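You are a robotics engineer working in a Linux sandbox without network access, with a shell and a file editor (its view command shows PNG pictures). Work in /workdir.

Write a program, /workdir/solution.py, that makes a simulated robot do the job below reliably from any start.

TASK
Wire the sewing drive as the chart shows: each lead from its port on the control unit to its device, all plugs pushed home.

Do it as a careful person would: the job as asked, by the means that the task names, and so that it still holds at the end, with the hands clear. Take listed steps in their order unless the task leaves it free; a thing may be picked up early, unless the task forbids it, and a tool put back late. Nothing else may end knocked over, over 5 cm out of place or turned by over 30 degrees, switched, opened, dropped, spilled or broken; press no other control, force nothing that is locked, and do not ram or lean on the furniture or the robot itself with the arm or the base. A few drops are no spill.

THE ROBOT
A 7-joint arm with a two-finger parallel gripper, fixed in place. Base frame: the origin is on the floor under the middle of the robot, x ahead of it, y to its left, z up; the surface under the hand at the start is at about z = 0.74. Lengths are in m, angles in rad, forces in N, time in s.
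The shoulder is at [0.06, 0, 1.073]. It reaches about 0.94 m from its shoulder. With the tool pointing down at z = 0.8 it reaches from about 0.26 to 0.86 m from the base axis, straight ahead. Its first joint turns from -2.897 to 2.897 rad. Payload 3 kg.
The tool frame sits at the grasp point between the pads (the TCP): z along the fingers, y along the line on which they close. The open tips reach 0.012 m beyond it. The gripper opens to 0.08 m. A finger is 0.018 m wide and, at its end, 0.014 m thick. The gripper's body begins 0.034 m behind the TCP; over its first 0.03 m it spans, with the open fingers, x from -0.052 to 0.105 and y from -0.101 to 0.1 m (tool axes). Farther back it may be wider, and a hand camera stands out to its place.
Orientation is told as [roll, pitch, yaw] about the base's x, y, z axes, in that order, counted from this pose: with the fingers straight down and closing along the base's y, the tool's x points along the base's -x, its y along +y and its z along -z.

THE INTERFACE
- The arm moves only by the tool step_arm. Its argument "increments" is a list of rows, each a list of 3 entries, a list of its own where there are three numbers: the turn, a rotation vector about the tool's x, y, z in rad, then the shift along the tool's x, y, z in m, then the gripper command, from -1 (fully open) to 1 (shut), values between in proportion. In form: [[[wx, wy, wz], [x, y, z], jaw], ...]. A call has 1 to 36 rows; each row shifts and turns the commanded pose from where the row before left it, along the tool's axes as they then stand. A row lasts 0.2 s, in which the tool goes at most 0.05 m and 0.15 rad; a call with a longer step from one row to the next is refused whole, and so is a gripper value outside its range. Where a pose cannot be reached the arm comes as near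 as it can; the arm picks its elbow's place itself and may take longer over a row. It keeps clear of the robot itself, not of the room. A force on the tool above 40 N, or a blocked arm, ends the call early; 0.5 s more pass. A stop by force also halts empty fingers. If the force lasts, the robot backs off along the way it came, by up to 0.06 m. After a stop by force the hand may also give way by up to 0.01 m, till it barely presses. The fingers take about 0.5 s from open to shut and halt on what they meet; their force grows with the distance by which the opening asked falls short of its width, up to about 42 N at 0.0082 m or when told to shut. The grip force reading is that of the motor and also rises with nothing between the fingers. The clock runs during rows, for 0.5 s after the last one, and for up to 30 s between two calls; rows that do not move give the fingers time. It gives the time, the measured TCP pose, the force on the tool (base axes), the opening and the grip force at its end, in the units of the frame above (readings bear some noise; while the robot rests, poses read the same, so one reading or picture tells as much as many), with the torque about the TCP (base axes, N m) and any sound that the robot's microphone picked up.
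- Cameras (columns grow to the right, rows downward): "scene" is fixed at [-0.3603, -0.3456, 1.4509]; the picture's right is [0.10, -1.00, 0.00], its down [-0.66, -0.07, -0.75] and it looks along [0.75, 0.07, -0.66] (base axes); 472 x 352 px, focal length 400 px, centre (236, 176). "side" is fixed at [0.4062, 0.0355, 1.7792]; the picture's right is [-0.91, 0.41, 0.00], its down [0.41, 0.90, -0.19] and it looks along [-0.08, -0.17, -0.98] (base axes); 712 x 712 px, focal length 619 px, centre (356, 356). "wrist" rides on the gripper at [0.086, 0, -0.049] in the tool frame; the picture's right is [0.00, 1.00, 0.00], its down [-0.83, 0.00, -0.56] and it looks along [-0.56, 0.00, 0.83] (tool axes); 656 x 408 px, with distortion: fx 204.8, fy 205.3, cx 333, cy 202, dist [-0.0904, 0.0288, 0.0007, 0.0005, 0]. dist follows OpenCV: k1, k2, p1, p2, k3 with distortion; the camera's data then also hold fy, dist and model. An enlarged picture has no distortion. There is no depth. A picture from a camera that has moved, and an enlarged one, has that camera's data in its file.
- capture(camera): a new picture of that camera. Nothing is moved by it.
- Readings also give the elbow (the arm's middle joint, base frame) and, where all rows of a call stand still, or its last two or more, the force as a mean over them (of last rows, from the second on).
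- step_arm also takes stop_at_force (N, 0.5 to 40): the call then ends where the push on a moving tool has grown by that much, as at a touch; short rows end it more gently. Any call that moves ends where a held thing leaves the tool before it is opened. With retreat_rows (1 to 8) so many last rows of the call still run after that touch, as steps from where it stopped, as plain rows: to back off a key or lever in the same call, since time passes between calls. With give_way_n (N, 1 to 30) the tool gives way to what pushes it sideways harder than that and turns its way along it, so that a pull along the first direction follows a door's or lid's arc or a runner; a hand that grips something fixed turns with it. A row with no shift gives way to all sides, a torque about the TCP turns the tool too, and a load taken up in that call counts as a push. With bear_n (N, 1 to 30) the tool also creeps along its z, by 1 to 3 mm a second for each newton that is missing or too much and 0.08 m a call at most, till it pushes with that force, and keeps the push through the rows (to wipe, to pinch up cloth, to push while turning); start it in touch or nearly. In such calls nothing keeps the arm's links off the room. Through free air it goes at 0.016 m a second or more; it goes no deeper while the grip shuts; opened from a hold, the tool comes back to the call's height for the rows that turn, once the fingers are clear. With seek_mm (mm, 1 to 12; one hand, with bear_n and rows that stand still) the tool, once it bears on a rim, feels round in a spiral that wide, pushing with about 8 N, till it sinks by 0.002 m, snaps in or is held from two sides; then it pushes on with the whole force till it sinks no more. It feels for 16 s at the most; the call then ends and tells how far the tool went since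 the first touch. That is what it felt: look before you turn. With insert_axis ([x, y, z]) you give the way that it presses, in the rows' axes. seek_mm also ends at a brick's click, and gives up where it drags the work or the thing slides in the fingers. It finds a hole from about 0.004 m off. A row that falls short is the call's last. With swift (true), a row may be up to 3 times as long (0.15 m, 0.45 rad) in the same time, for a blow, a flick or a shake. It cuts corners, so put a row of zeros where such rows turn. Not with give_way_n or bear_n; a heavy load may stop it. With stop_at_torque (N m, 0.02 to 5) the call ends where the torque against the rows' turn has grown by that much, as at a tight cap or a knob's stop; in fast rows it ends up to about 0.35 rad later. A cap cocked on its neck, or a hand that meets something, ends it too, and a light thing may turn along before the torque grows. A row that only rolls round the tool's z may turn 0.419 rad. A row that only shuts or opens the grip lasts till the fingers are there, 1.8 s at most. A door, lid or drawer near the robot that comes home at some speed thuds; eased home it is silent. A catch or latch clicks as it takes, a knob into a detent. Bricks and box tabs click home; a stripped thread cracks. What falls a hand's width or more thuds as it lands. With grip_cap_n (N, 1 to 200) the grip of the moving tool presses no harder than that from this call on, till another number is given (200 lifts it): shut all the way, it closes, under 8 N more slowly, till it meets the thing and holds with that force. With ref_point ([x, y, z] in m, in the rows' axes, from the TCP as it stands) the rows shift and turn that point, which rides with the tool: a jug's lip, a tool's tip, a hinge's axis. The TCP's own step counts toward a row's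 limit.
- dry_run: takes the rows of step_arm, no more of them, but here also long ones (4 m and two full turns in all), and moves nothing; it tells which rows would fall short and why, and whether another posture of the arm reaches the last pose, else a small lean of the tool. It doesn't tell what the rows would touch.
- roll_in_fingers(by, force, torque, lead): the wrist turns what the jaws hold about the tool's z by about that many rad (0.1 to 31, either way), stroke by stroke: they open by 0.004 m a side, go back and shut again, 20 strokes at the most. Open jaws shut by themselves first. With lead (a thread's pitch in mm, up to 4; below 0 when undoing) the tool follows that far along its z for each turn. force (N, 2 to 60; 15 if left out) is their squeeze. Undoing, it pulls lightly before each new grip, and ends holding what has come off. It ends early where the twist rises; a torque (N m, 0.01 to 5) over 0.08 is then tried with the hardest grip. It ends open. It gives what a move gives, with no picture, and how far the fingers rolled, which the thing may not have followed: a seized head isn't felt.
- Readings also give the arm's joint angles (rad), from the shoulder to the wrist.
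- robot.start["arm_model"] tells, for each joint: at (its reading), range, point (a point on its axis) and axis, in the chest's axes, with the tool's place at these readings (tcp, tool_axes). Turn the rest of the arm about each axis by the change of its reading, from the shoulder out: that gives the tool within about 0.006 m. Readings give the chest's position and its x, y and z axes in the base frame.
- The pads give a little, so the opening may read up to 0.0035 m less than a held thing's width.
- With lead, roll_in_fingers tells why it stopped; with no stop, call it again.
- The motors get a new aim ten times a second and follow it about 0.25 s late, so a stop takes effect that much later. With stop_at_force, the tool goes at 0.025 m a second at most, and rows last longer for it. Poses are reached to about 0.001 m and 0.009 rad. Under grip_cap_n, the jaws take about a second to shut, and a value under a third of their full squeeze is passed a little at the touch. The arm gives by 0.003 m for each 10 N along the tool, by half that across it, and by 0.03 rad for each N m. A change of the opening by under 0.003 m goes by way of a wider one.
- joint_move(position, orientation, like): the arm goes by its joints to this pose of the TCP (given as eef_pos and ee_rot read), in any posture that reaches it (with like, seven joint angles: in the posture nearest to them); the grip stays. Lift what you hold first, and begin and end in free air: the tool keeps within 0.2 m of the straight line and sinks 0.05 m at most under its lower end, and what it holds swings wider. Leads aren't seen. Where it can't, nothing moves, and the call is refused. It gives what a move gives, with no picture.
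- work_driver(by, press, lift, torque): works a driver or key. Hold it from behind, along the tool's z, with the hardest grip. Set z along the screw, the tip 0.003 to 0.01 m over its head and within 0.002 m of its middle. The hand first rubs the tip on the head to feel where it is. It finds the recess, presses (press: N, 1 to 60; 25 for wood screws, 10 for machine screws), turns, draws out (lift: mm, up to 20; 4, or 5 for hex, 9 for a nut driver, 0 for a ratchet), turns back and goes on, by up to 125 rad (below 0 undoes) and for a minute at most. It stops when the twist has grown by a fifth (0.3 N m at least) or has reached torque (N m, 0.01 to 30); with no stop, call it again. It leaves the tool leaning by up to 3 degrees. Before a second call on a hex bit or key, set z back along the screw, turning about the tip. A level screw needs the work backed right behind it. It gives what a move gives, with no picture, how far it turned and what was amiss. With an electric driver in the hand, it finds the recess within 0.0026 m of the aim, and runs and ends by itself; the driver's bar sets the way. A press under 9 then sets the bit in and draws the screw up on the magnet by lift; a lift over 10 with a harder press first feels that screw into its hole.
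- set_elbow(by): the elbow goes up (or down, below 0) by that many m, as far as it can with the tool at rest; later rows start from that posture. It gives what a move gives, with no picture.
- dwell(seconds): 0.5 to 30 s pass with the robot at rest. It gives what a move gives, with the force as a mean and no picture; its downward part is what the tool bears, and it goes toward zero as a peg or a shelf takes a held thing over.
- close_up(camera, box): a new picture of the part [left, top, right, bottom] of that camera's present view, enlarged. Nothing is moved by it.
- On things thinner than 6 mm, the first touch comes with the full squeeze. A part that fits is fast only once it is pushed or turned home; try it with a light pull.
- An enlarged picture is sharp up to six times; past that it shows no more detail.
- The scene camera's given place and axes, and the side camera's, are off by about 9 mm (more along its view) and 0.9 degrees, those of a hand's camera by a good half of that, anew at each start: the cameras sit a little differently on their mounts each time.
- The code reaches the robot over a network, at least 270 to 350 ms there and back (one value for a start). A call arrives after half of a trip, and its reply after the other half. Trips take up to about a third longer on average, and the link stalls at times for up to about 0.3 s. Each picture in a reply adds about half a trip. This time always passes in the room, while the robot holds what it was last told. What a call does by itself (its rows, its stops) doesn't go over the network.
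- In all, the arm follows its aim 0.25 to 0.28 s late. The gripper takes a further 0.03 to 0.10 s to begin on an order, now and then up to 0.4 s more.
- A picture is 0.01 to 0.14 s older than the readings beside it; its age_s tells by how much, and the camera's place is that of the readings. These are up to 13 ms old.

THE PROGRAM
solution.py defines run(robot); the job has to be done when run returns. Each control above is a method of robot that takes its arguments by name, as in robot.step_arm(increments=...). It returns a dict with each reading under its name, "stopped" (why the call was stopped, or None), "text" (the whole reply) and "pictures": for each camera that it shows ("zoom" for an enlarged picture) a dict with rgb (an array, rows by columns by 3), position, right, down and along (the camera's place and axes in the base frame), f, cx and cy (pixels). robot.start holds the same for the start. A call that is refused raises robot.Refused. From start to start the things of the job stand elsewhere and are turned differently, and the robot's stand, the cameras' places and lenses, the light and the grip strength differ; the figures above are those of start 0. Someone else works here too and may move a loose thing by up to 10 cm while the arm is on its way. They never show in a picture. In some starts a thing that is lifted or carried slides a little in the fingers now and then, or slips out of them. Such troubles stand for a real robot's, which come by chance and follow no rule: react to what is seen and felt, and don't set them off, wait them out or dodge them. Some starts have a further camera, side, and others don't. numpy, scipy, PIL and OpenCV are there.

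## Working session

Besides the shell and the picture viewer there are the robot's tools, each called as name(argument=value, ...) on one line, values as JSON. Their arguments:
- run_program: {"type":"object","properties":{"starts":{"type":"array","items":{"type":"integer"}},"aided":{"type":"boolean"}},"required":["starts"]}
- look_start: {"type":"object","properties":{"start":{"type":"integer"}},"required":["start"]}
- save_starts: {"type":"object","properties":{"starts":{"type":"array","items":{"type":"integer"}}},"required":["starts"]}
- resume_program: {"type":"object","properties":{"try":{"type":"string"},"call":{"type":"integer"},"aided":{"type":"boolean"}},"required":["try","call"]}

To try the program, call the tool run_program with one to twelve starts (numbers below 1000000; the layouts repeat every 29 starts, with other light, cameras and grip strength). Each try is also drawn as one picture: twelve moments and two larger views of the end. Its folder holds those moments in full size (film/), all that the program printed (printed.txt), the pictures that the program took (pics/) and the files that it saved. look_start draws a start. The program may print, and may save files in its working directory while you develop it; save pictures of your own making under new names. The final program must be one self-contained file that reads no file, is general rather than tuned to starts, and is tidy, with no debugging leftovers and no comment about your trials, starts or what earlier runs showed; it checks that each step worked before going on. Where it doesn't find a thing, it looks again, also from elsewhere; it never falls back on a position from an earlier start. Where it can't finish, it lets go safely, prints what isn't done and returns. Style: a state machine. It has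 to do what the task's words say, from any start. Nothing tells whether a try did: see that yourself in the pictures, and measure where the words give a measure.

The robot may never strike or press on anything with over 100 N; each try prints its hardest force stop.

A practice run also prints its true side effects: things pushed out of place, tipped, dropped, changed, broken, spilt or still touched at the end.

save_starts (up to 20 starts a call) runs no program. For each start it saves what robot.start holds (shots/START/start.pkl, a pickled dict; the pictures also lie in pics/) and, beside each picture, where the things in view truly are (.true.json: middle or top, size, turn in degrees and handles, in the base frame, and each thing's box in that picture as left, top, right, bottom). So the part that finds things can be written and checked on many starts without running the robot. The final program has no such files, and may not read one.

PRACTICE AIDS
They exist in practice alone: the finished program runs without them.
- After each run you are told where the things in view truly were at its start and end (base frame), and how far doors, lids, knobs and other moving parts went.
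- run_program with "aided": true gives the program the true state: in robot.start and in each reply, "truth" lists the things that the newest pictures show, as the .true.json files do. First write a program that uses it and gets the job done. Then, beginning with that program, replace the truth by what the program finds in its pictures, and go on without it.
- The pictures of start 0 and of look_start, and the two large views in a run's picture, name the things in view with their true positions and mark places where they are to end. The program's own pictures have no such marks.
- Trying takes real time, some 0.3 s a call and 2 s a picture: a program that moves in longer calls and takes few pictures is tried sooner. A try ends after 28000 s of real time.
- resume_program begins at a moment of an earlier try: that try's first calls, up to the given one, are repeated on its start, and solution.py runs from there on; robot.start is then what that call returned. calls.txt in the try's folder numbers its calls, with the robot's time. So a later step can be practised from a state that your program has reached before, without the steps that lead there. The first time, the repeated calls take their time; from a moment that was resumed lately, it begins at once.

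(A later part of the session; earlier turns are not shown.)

View /workdir/v/a.jpg

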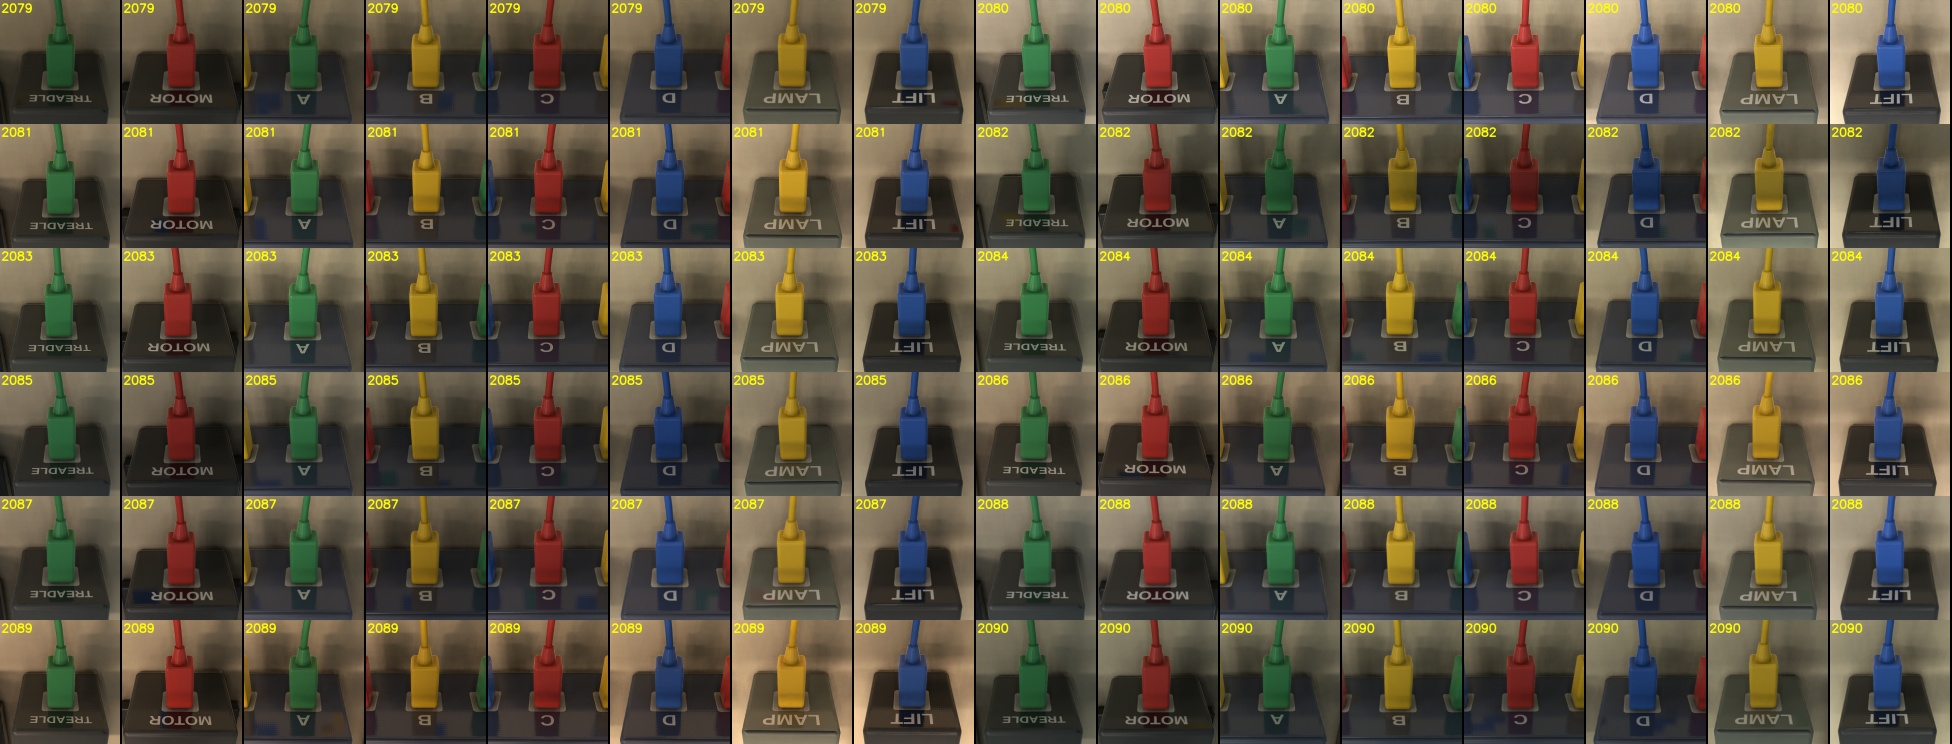

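```bash
cd /workdir && sed -n 1,400p solution.py
```

```text
"""Wire the sewing drive: each lead from its port on the control unit to its device.

The wrist camera finds the sockets and the leads. The leads are laid out side by side in the order
of their devices; then each plug is taken, lined up by sight, pushed home and looked at again.
The class Job is the state machine; what stands before it sees, plans and moves.
"""
import collections
import enum
import heapq
import itertools

import cv2
import numpy as np
from scipy import ndimage, sparse
from scipy.optimize import least_squares
from scipy.sparse.csgraph import dijkstra
from scipy.spatial import cKDTree
from scipy.spatial.transform import Rotation, Slerp

# ---------------------------------------------------------------- the job

# The wiring chart: colour of the lead -> (port on the control unit, device).
CHART = {"green": ("A", "treadle"), "yellow": ("B", "lamp"),
         "red": ("C", "motor"), "blue": ("D", "lift")}
PORTS = ("A", "B", "C", "D")
ROW = ("treadle", "motor") + PORTS + ("lamp", "lift")   # sockets from left to right

# Sizes of the parts (m).
NOMINAL_TABLE_Z = 0.74
SOCKET_HEIGHT = 0.036
PORT_PITCH = 0.044
PLATE_HALF = np.array([0.012, 0.010])
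PLUG_HALF = np.array([0.016, 0.0085, 0.008])            # the plug's body: length, width, height
PLUG_ROUNDING = 0.002
CONE_LENGTH = 0.010
STIFF_LENGTH = 0.020                                    # so far behind the cone, a push on the cable tilts the plug
TIP_LENGTH = {"green": 0.013, "red": 0.013, "yellow": 0.010, "blue": 0.010}
CABLE_LENGTH = 0.30
CABLE_RADIUS = 0.002

# How far a plug may be from where it is expected: along, across, up (m), then roll, pitch, yaw (rad).
LYING = np.array([0.01, 0.01, 0.0005, 0.02, 0.02, 0.3])
HELD = np.array([0.006, 0.001, 0.0012, 0.01, 0.06, 0.01])
SEATED = np.array([0.005, 0.001, 0.001, 0.05, 0.05, 0.05])

# The leads' colours as (log red/green, log blue/green), relative to the bench top.
CHROMA = {"green": (-0.66, -0.31), "yellow": (0.13, -1.02), "red": (0.86, 0.03), "blue": (-0.52, 0.72)}
COLOURS = tuple(CHROMA)
# The share of that colour which a pixel has to show, at brightnesses from ordinary light to glare.
GLARE = (195, 230, 252)
PALEST = {"green": (0.38, 0.27, 0.2), "yellow": (0.38, 0.15, 0.15),
          "red": (0.38, 0.28, 0.21), "blue": (0.38, 0.38, 0.36)}

# The wrist camera's nominal place and axes (right, down, along) in the tool frame.
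MOUNT_P = np.array([0.0859, 0.0, -0.0488])
MOUNT_R = np.array([[0.0, -0.8269, -0.5624], [1.0, 0.0, 0.0], [0.0, -0.5624, 0.8269]])

UP = np.array([0.0, 0.0, 1.0])
POINTING_DOWN = np.diag([-1.0, 1.0, -1.0])


class Trouble(Exception):
    """A step did not work."""


# ---------------------------------------------------------------- geometry

def turn(vector):
    return Rotation.from_rotvec(vector).as_matrix()


def turn_vector(matrix):
    return Rotation.from_matrix(matrix).as_rotvec()


def attitude(yaw, pitch=0.0, roll=0.0):
    """Axes (ahead, left, up) of a thing heading along yaw, its nose raised by pitch."""
    return Rotation.from_euler("ZYX", [yaw, -pitch, roll]).as_matrix()


def tool_axes(yaw, pitch=0.0, roll=0.0):
    """Tool axes with the camera behind, the fingers leaning ahead by pitch."""
    return attitude(yaw, 0.0, roll) @ attitude(0.0, pitch) @ POINTING_DOWN


def heading(yaw):
    return np.array([np.cos(yaw), np.sin(yaw), 0.0])


def bearing(vector):
    return float(np.arctan2(vector[1], vector[0]))


def wrap(angle):
    return (angle + np.pi) % (2 * np.pi) - np.pi


def norm(vector, axis=-1):
    return np.linalg.norm(vector, axis=axis)


class View:
    """A picture without distortion, with the camera's pose corrected by the calibration."""

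    def __init__(self, picture, correction=np.zeros(6)):
        self.rgb = np.asarray(picture["rgb"])
        self.f = float(picture["f"])
        self.centre = np.array([picture["cx"], picture["cy"]]) - 0.5
        self.given_p = np.array(picture["position"], float)
        given = np.array([picture["right"], picture["down"], picture["along"]], float).T
        self.given_axes = Rotation.from_matrix(given).as_matrix()
        self.correct(correction)

    def correct(self, correction):
        self.p = self.given_p + self.given_axes @ correction[:3]
        self.axes = self.given_axes @ turn(correction[3:6])

    def tool_pose(self):
        axes = self.given_axes @ MOUNT_R.T
        return self.given_p - axes @ MOUNT_P, axes

    def project(self, points):
        local = (points - self.p) @ self.axes
        return local[..., :2] / np.maximum(local[..., 2:], 1e-4) * self.f + self.centre

    def rays(self, pixels):
        flat = (np.asarray(pixels, float) - self.centre) / self.f
        return flat @ self.axes[:, :2].T + self.axes[:, 2]

    def on_level(self, pixels, z):
        rays = self.rays(pixels)
        return self.p + rays * ((z - self.p[2]) / np.minimum(rays[..., 2:], -1e-3))

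    def shows(self, pixels, margin=0):
        size = np.array(self.rgb.shape[1::-1])
        return np.all((pixels >= margin) & (pixels <= size - 1 - margin), axis=-1)


def sample(image, pixels):
    """Bilinear samples of an image at a two-dimensional array of pixels."""
    pixels = pixels.astype(np.float32)
    return cv2.remap(image, pixels[..., 0], pixels[..., 1], cv2.INTER_LINEAR,
                     borderMode=cv2.BORDER_REPLICATE)


def peak(profile):
    """Place of a profile's maximum, finer than its samples."""
    k = int(np.clip(np.argmax(profile), 1, len(profile) - 2))
    before, top, after = profile[k - 1:k + 2]
    curve = before - 2 * top + after
    return k + (np.clip(0.5 * (before - after) / curve, -1, 1) if curve < 0 else 0.0)


# ---------------------------------------------------------------- the arm

SHOULDER = np.array([0.06, 0.0, 1.073])
WRIST = np.array([0.088, 0.21])             # the wrist lies this far behind and above the TCP
TIGHTEST_FOLD, EASY_FOLD = 0.222, 0.265     # from the shoulder to the wrist
TWIST_MIDDLE, TWIST_RANGE = 0.8, 2.6        # the last joint's turn


def twist_of(p, axes):
    """The tool's heading counted from the arm's own."""
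    return wrap(bearing(-axes[:, 0]) - bearing(p - SHOULDER) - TWIST_MIDDLE) + TWIST_MIDDLE


def lean_and_fold(p):
    """Near the robot the wrist leans outward to unfold the arm; at the bench top it stays upright."""
    leans = np.linspace(0, np.clip(40 * (p[2] - NOMINAL_TABLE_Z - 0.0175), 0.0, 0.3), 16)
    cos, sin = np.cos(leans), np.sin(leans)
    folds = np.hypot(norm((p - SHOULDER)[:2]) + WRIST @ [-cos, sin], p[2] - SHOULDER[2] + WRIST @ [sin, cos])
    best = np.argmax(np.minimum(folds, EASY_FOLD))
    return leans[best], folds[best]


def in_reach(p, axes):
    return lean_and_fold(p)[1] > TIGHTEST_FOLD and abs(twist_of(p, axes) - TWIST_MIDDLE) < TWIST_RANGE


def eased(p, axes):
    """The pose with the lean that the arm needs there."""
    return p, turn(lean_and_fold(p)[0] * heading(bearing(p - SHOULDER) + np.pi / 2)) @ axes


def turned_towards(p, axes, yaw):
    """A pose at p, turned from these axes towards yaw the short way, as far as the last joint allows."""
    twist = twist_of(p, axes) + wrap(yaw - bearing(-axes[:, 0])) - TWIST_MIDDLE
    limit = TWIST_RANGE - 0.1
    return eased(p, tool_axes(bearing(p - SHOULDER) + TWIST_MIDDLE + np.clip(twist, -limit, limit)))


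def between(start, end, share):
    """A pose on the way from one to another, turned the way round that the last joint allows."""
    p = start[0] + share * (end[0] - start[0])
    twist = twist_of(*start) + share * (twist_of(*end) - twist_of(*start))
    return eased(p, tool_axes(bearing(p - SHOULDER) + twist))


class Arm:
    """Cartesian moves, the gripper and the wrist camera."""

    def __init__(self, robot):
        self.robot = robot
        self.jaw = -1.0
        self.correction = np.zeros(6)
        self.lens = robot.start["pictures"]["wrist"]
        self._read(robot.start)

    def _read(self, reply):
        self.p = np.array(reply["eef_pos"], float)
        self.axes = Rotation.from_euler("xyz", reply["ee_rot"]).as_matrix() @ POINTING_DOWN
        self.joints = np.array(reply["joint angles"], float)
        self.elbow = np.array(reply["elbow"], float)
        self.width = float(reply["width"])
        text = reply.get("text", "")
        self.halted = bool(reply.get("stopped")) or "stopped in row" in text or "out of reach" in text

    def _rows(self, poses, step, turn_step):
        """Rows for step_arm that slow down at the end."""
        rows, p, axes = [], self.p, self.axes
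        for next_p, next_axes in poses:
            spin = turn_vector(axes.T @ next_axes)
            count = max(1, int(np.ceil(max(norm(next_p - p) / step, norm(spin) / turn_step))))
            for _ in range(count):
                rows.append([(spin / count).tolist(), (axes.T @ (next_p - p) / count).tolist(), self.jaw])
                axes = axes @ turn(spin / count)
            p = next_p
        spin, shift, _ = rows.pop()
        shares = (0.55, 0.3, 0.15) if norm(shift) > 0.003 else (1.0,)
        return rows + [[np.multiply(spin, share).tolist(), np.multiply(shift, share).tolist(), self.jaw]
                       for share in shares]

    def attempt(self, poses, step=0.04, turn_step=0.12, **options):
        """Go through (position, axes) poses on straight lines. True if the last one was reached."""
        rows = self._rows(poses, step, turn_step)
        for first in range(0, len(rows), 36):
            self._read(self.robot.step_arm(increments=rows[first:first + 36], **options))
            if self.halted:
                return False
        p, axes = poses[-1]
        return norm(self.p - p) < 0.008 and norm(turn_vector(self.axes.T @ axes)) < 0.05

    def follow(self, poses, **options):
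        if not self.attempt(poses, **options):
            raise Trouble("a move was cut short")

    def go(self, p, axes=None, **options):
        self.follow([(p, self.axes if axes is None else axes)], **options)

    def lower(self, p, axes, tolerance):
        """Come down to a pose in ever shorter moves, since each may miss its aim a little."""
        for _ in range(6):
            above = self.p[2] - p[2]
            if above < tolerance or not self.attempt([(p + (above > 0.002) * above / 4 * UP, axes)],
                                                     step=0.002, stop_at_force=3):
                break
        if self.p[2] - p[2] > 0.0025:
            raise Trouble("something lies under the fingers")

    def rise(self, height):
        """Go straight up; if the wrist is bent as far as it goes, lean the tool towards the forearm."""
        p, axes = eased(self.p + height * UP, tool_axes(bearing(-self.axes[:, 0])))
        for _ in range(3):
            if self.attempt([(p, axes)], step=0.025):
                break
            forearm = (self.p - self.elbow) / norm(self.p - self.elbow)
            axes = turn(0.6 * np.cross(self.axes[:, 2], forearm)) @ self.axes

    def glide(self, poses, step=0.03):
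        """Follow the poses with speed changes spread over a second, so that a hanging lead barely swings."""
        places = np.array([self.p] + [p for p, _ in poses])
        turns = Rotation.from_matrix([self.axes] + [axes for _, axes in poses])
        lengths = np.maximum(norm(np.diff(places, axis=0)) / step, (turns[:-1].inv() * turns[1:]).magnitude() / 0.12)
        marks = np.r_[0.0, np.cumsum(lengths + 1e-6)]
        times = np.pad(np.linspace(0, marks[-1], int(marks[-1]) + 2), (3, 4), mode="edge")
        places = np.column_stack([np.interp(times, marks, values) for values in places.T])
        turns = Slerp(marks, turns)(times)
        self.follow([(places[k:k + 5].mean(0), turns[k:k + 5].mean().as_matrix()) for k in range(len(times) - 4)],
                    step=0.049, turn_step=0.149)

    def travel(self, p, axes):
        """Glide through free air in legs, since the elbow drifts sideways and has to be brought back up."""
        start = self.p, self.axes
        legs = 1 + int(abs(wrap(bearing(p - SHOULDER) - bearing(self.p - SHOULDER))) / 0.8)
        for leg in range(legs):
            self.raise_elbow()
            self.glide([between(start, (p, axes), (leg + share) / legs) for share in (0.5, 1.0)])
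        self.raise_elbow()

    def raise_elbow(self):
        if abs(self.joints[2]) > 0.35:
            self.take_posture(self.p, self.axes)

    def feel(self, direction):
        """Bear on along a direction and feel round for a hole."""
        self._read(self.robot.step_arm(increments=[[[0, 0, 0], [0, 0, 0], self.jaw]] * 10, bear_n=12, seek_mm=3,
                                       insert_axis=(direction @ self.axes).tolist()))

    def take_posture(self, p, axes):
        """Joint move, in free air, to the posture with the elbow up."""
        angles = Rotation.from_matrix(axes @ POINTING_DOWN).as_euler("xyz")
        like = [bearing(p - SHOULDER), -0.3, 0.0, 2.5, 0.0, 0.95, -twist_of(p, axes)]
        self._read(self.robot.joint_move(position=p.tolist(), orientation=angles.tolist(), like=like))
        if self.halted or norm(self.p - p) > 0.01:
            raise Trouble("a move was cut short")

    def plan_opening(self, width):
        """The fingers go to this opening during the next move."""
        self.jaw = float(np.clip(1.0 - width / 0.04, -1.0, 1.0))

    def set_opening(self, width, **options):
        self.plan_opening(width)
        self._read(self.robot.step_arm(increments=[[[0, 0, 0], [0, 0, 0], self.jaw]] * 2, **options))

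    def release(self, height):
        """Open a little, and once the fingers are above what they held, fully while rising on."""
        self.set_opening(max(0.024, self.width))
        self.rise(0.03)
        self.plan_opening(0.08)
        self.rise(height - 0.03)

    def aim_camera(self, place, axes):
        self.go(place - axes @ MOUNT_P, axes)

    def look(self, points):
        """An enlarged wrist picture that frames these points."""
        camera_axes = self.axes @ MOUNT_R
        camera_p = self.p + self.axes @ MOUNT_P + camera_axes @ self.correction[:3]
        local = (np.reshape(points, (-1, 3)) - camera_p) @ camera_axes @ turn(self.correction[3:])
        flat = local[:, :2] / np.maximum(local[:, 2:], 0.01)
        r2 = np.minimum(np.sum(flat ** 2, axis=1, keepdims=True), 4.0)
        k1, k2 = self.lens["dist"][:2]
        pixels = flat * (1 + k1 * r2 + k2 * r2 ** 2) * self.lens["f"] + [self.lens["cx"], self.lens["cy"]]
        size = np.array(self.lens["rgb"].shape[1::-1], float)
        pixels = np.clip(pixels, 0, size)
        half = size / 2 * np.clip(np.max(np.ptp(pixels, axis=0) / size), 1 / 6, 1.0)
        middle = np.clip((pixels.min(0) + pixels.max(0)) / 2, half, size - half)
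        box = np.r_[middle - half, middle + half].round().astype(int).tolist()
        view = View(self.robot.close_up(camera="wrist", box=box)["pictures"]["zoom"], self.correction)
        self.p, self.axes = view.tool_pose()
        return view


# ---------------------------------------------------------------- seeing the sockets

class Socket:
    """The middle of a socket's plate and the heading along which a plug goes in."""

    def __init__(self, p, yaw):
        self.p, self.yaw = np.array(p, float), float(yaw)

    def on_face(self, across, up):
        left = heading(self.yaw + np.pi / 2)
        return self.p + np.asarray(across)[..., None] * left + np.asarray(up)[..., None] * UP

    def corners(self, scale=1.0):
        signs = np.array([[-1, -1], [1, -1], [1, 1], [-1, 1]])
        return self.on_face(*(signs * PLATE_HALF * scale).T)


def find_plates(view, z):
    """Places, at height z, of light four-sided plates with a dark hole in the middle."""
    grey = cv2.GaussianBlur(view.rgb.astype(np.float32).mean(2), (0, 0), 0.6)
    places = []
    for level in np.geomspace(20, 245, 30):
        contours, tree = cv2.findContours((grey > level).astype(np.uint8), cv2.RETR_CCOMP,
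                                          cv2.CHAIN_APPROX_NONE)
        for hole, links in zip(contours, [] if tree is None else tree[0]):
            if links[3] < 0:
                continue
            rim = contours[links[3]]
            outer, inner = cv2.moments(rim), cv2.moments(hole)
            area = outer["m00"]
            if area < 50 or not 0.03 < inner["m00"] / area < 0.45:
                continue
            middle = np.array([outer["m10"], outer["m01"]]) / area
            hole_middle = np.array([inner["m10"], inner["m01"]]) / inner["m00"]
            if (norm(middle - hole_middle) > 0.09 * np.sqrt(area)
                    or area < 0.88 * cv2.contourArea(cv2.convexHull(rim))):
                continue
            place = view.on_level(middle, z)
            ray = view.rays(middle)
            depth = (place - view.p) @ view.axes[:, 2]
            size = np.sqrt(area / norm(ray[:2])) * depth / view.f
            if 0.0145 < size < 0.026 and all(norm(place - other) > 0.01 for other in places):
                places.append(place)
    return places


def find_ports(plates):
    """The control unit's ports among plates: four in a line, evenly spaced."""
    plates = np.reshape(plates, (-1, 3))
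    for left, right in itertools.permutations(plates, 2):
        yaw = bearing(left - right) - np.pi / 2
        ports = np.linspace(left, right, len(PORTS))
        if (abs(norm(left - right) / (3 * PORT_PITCH) - 1) < 0.18 and heading(yaw) @ left > 0
                and norm(plates[:, None] - ports).min(0).max() < 0.005):
            return {name: Socket(p, yaw) for name, p in zip(PORTS, ports)}
    return None
```

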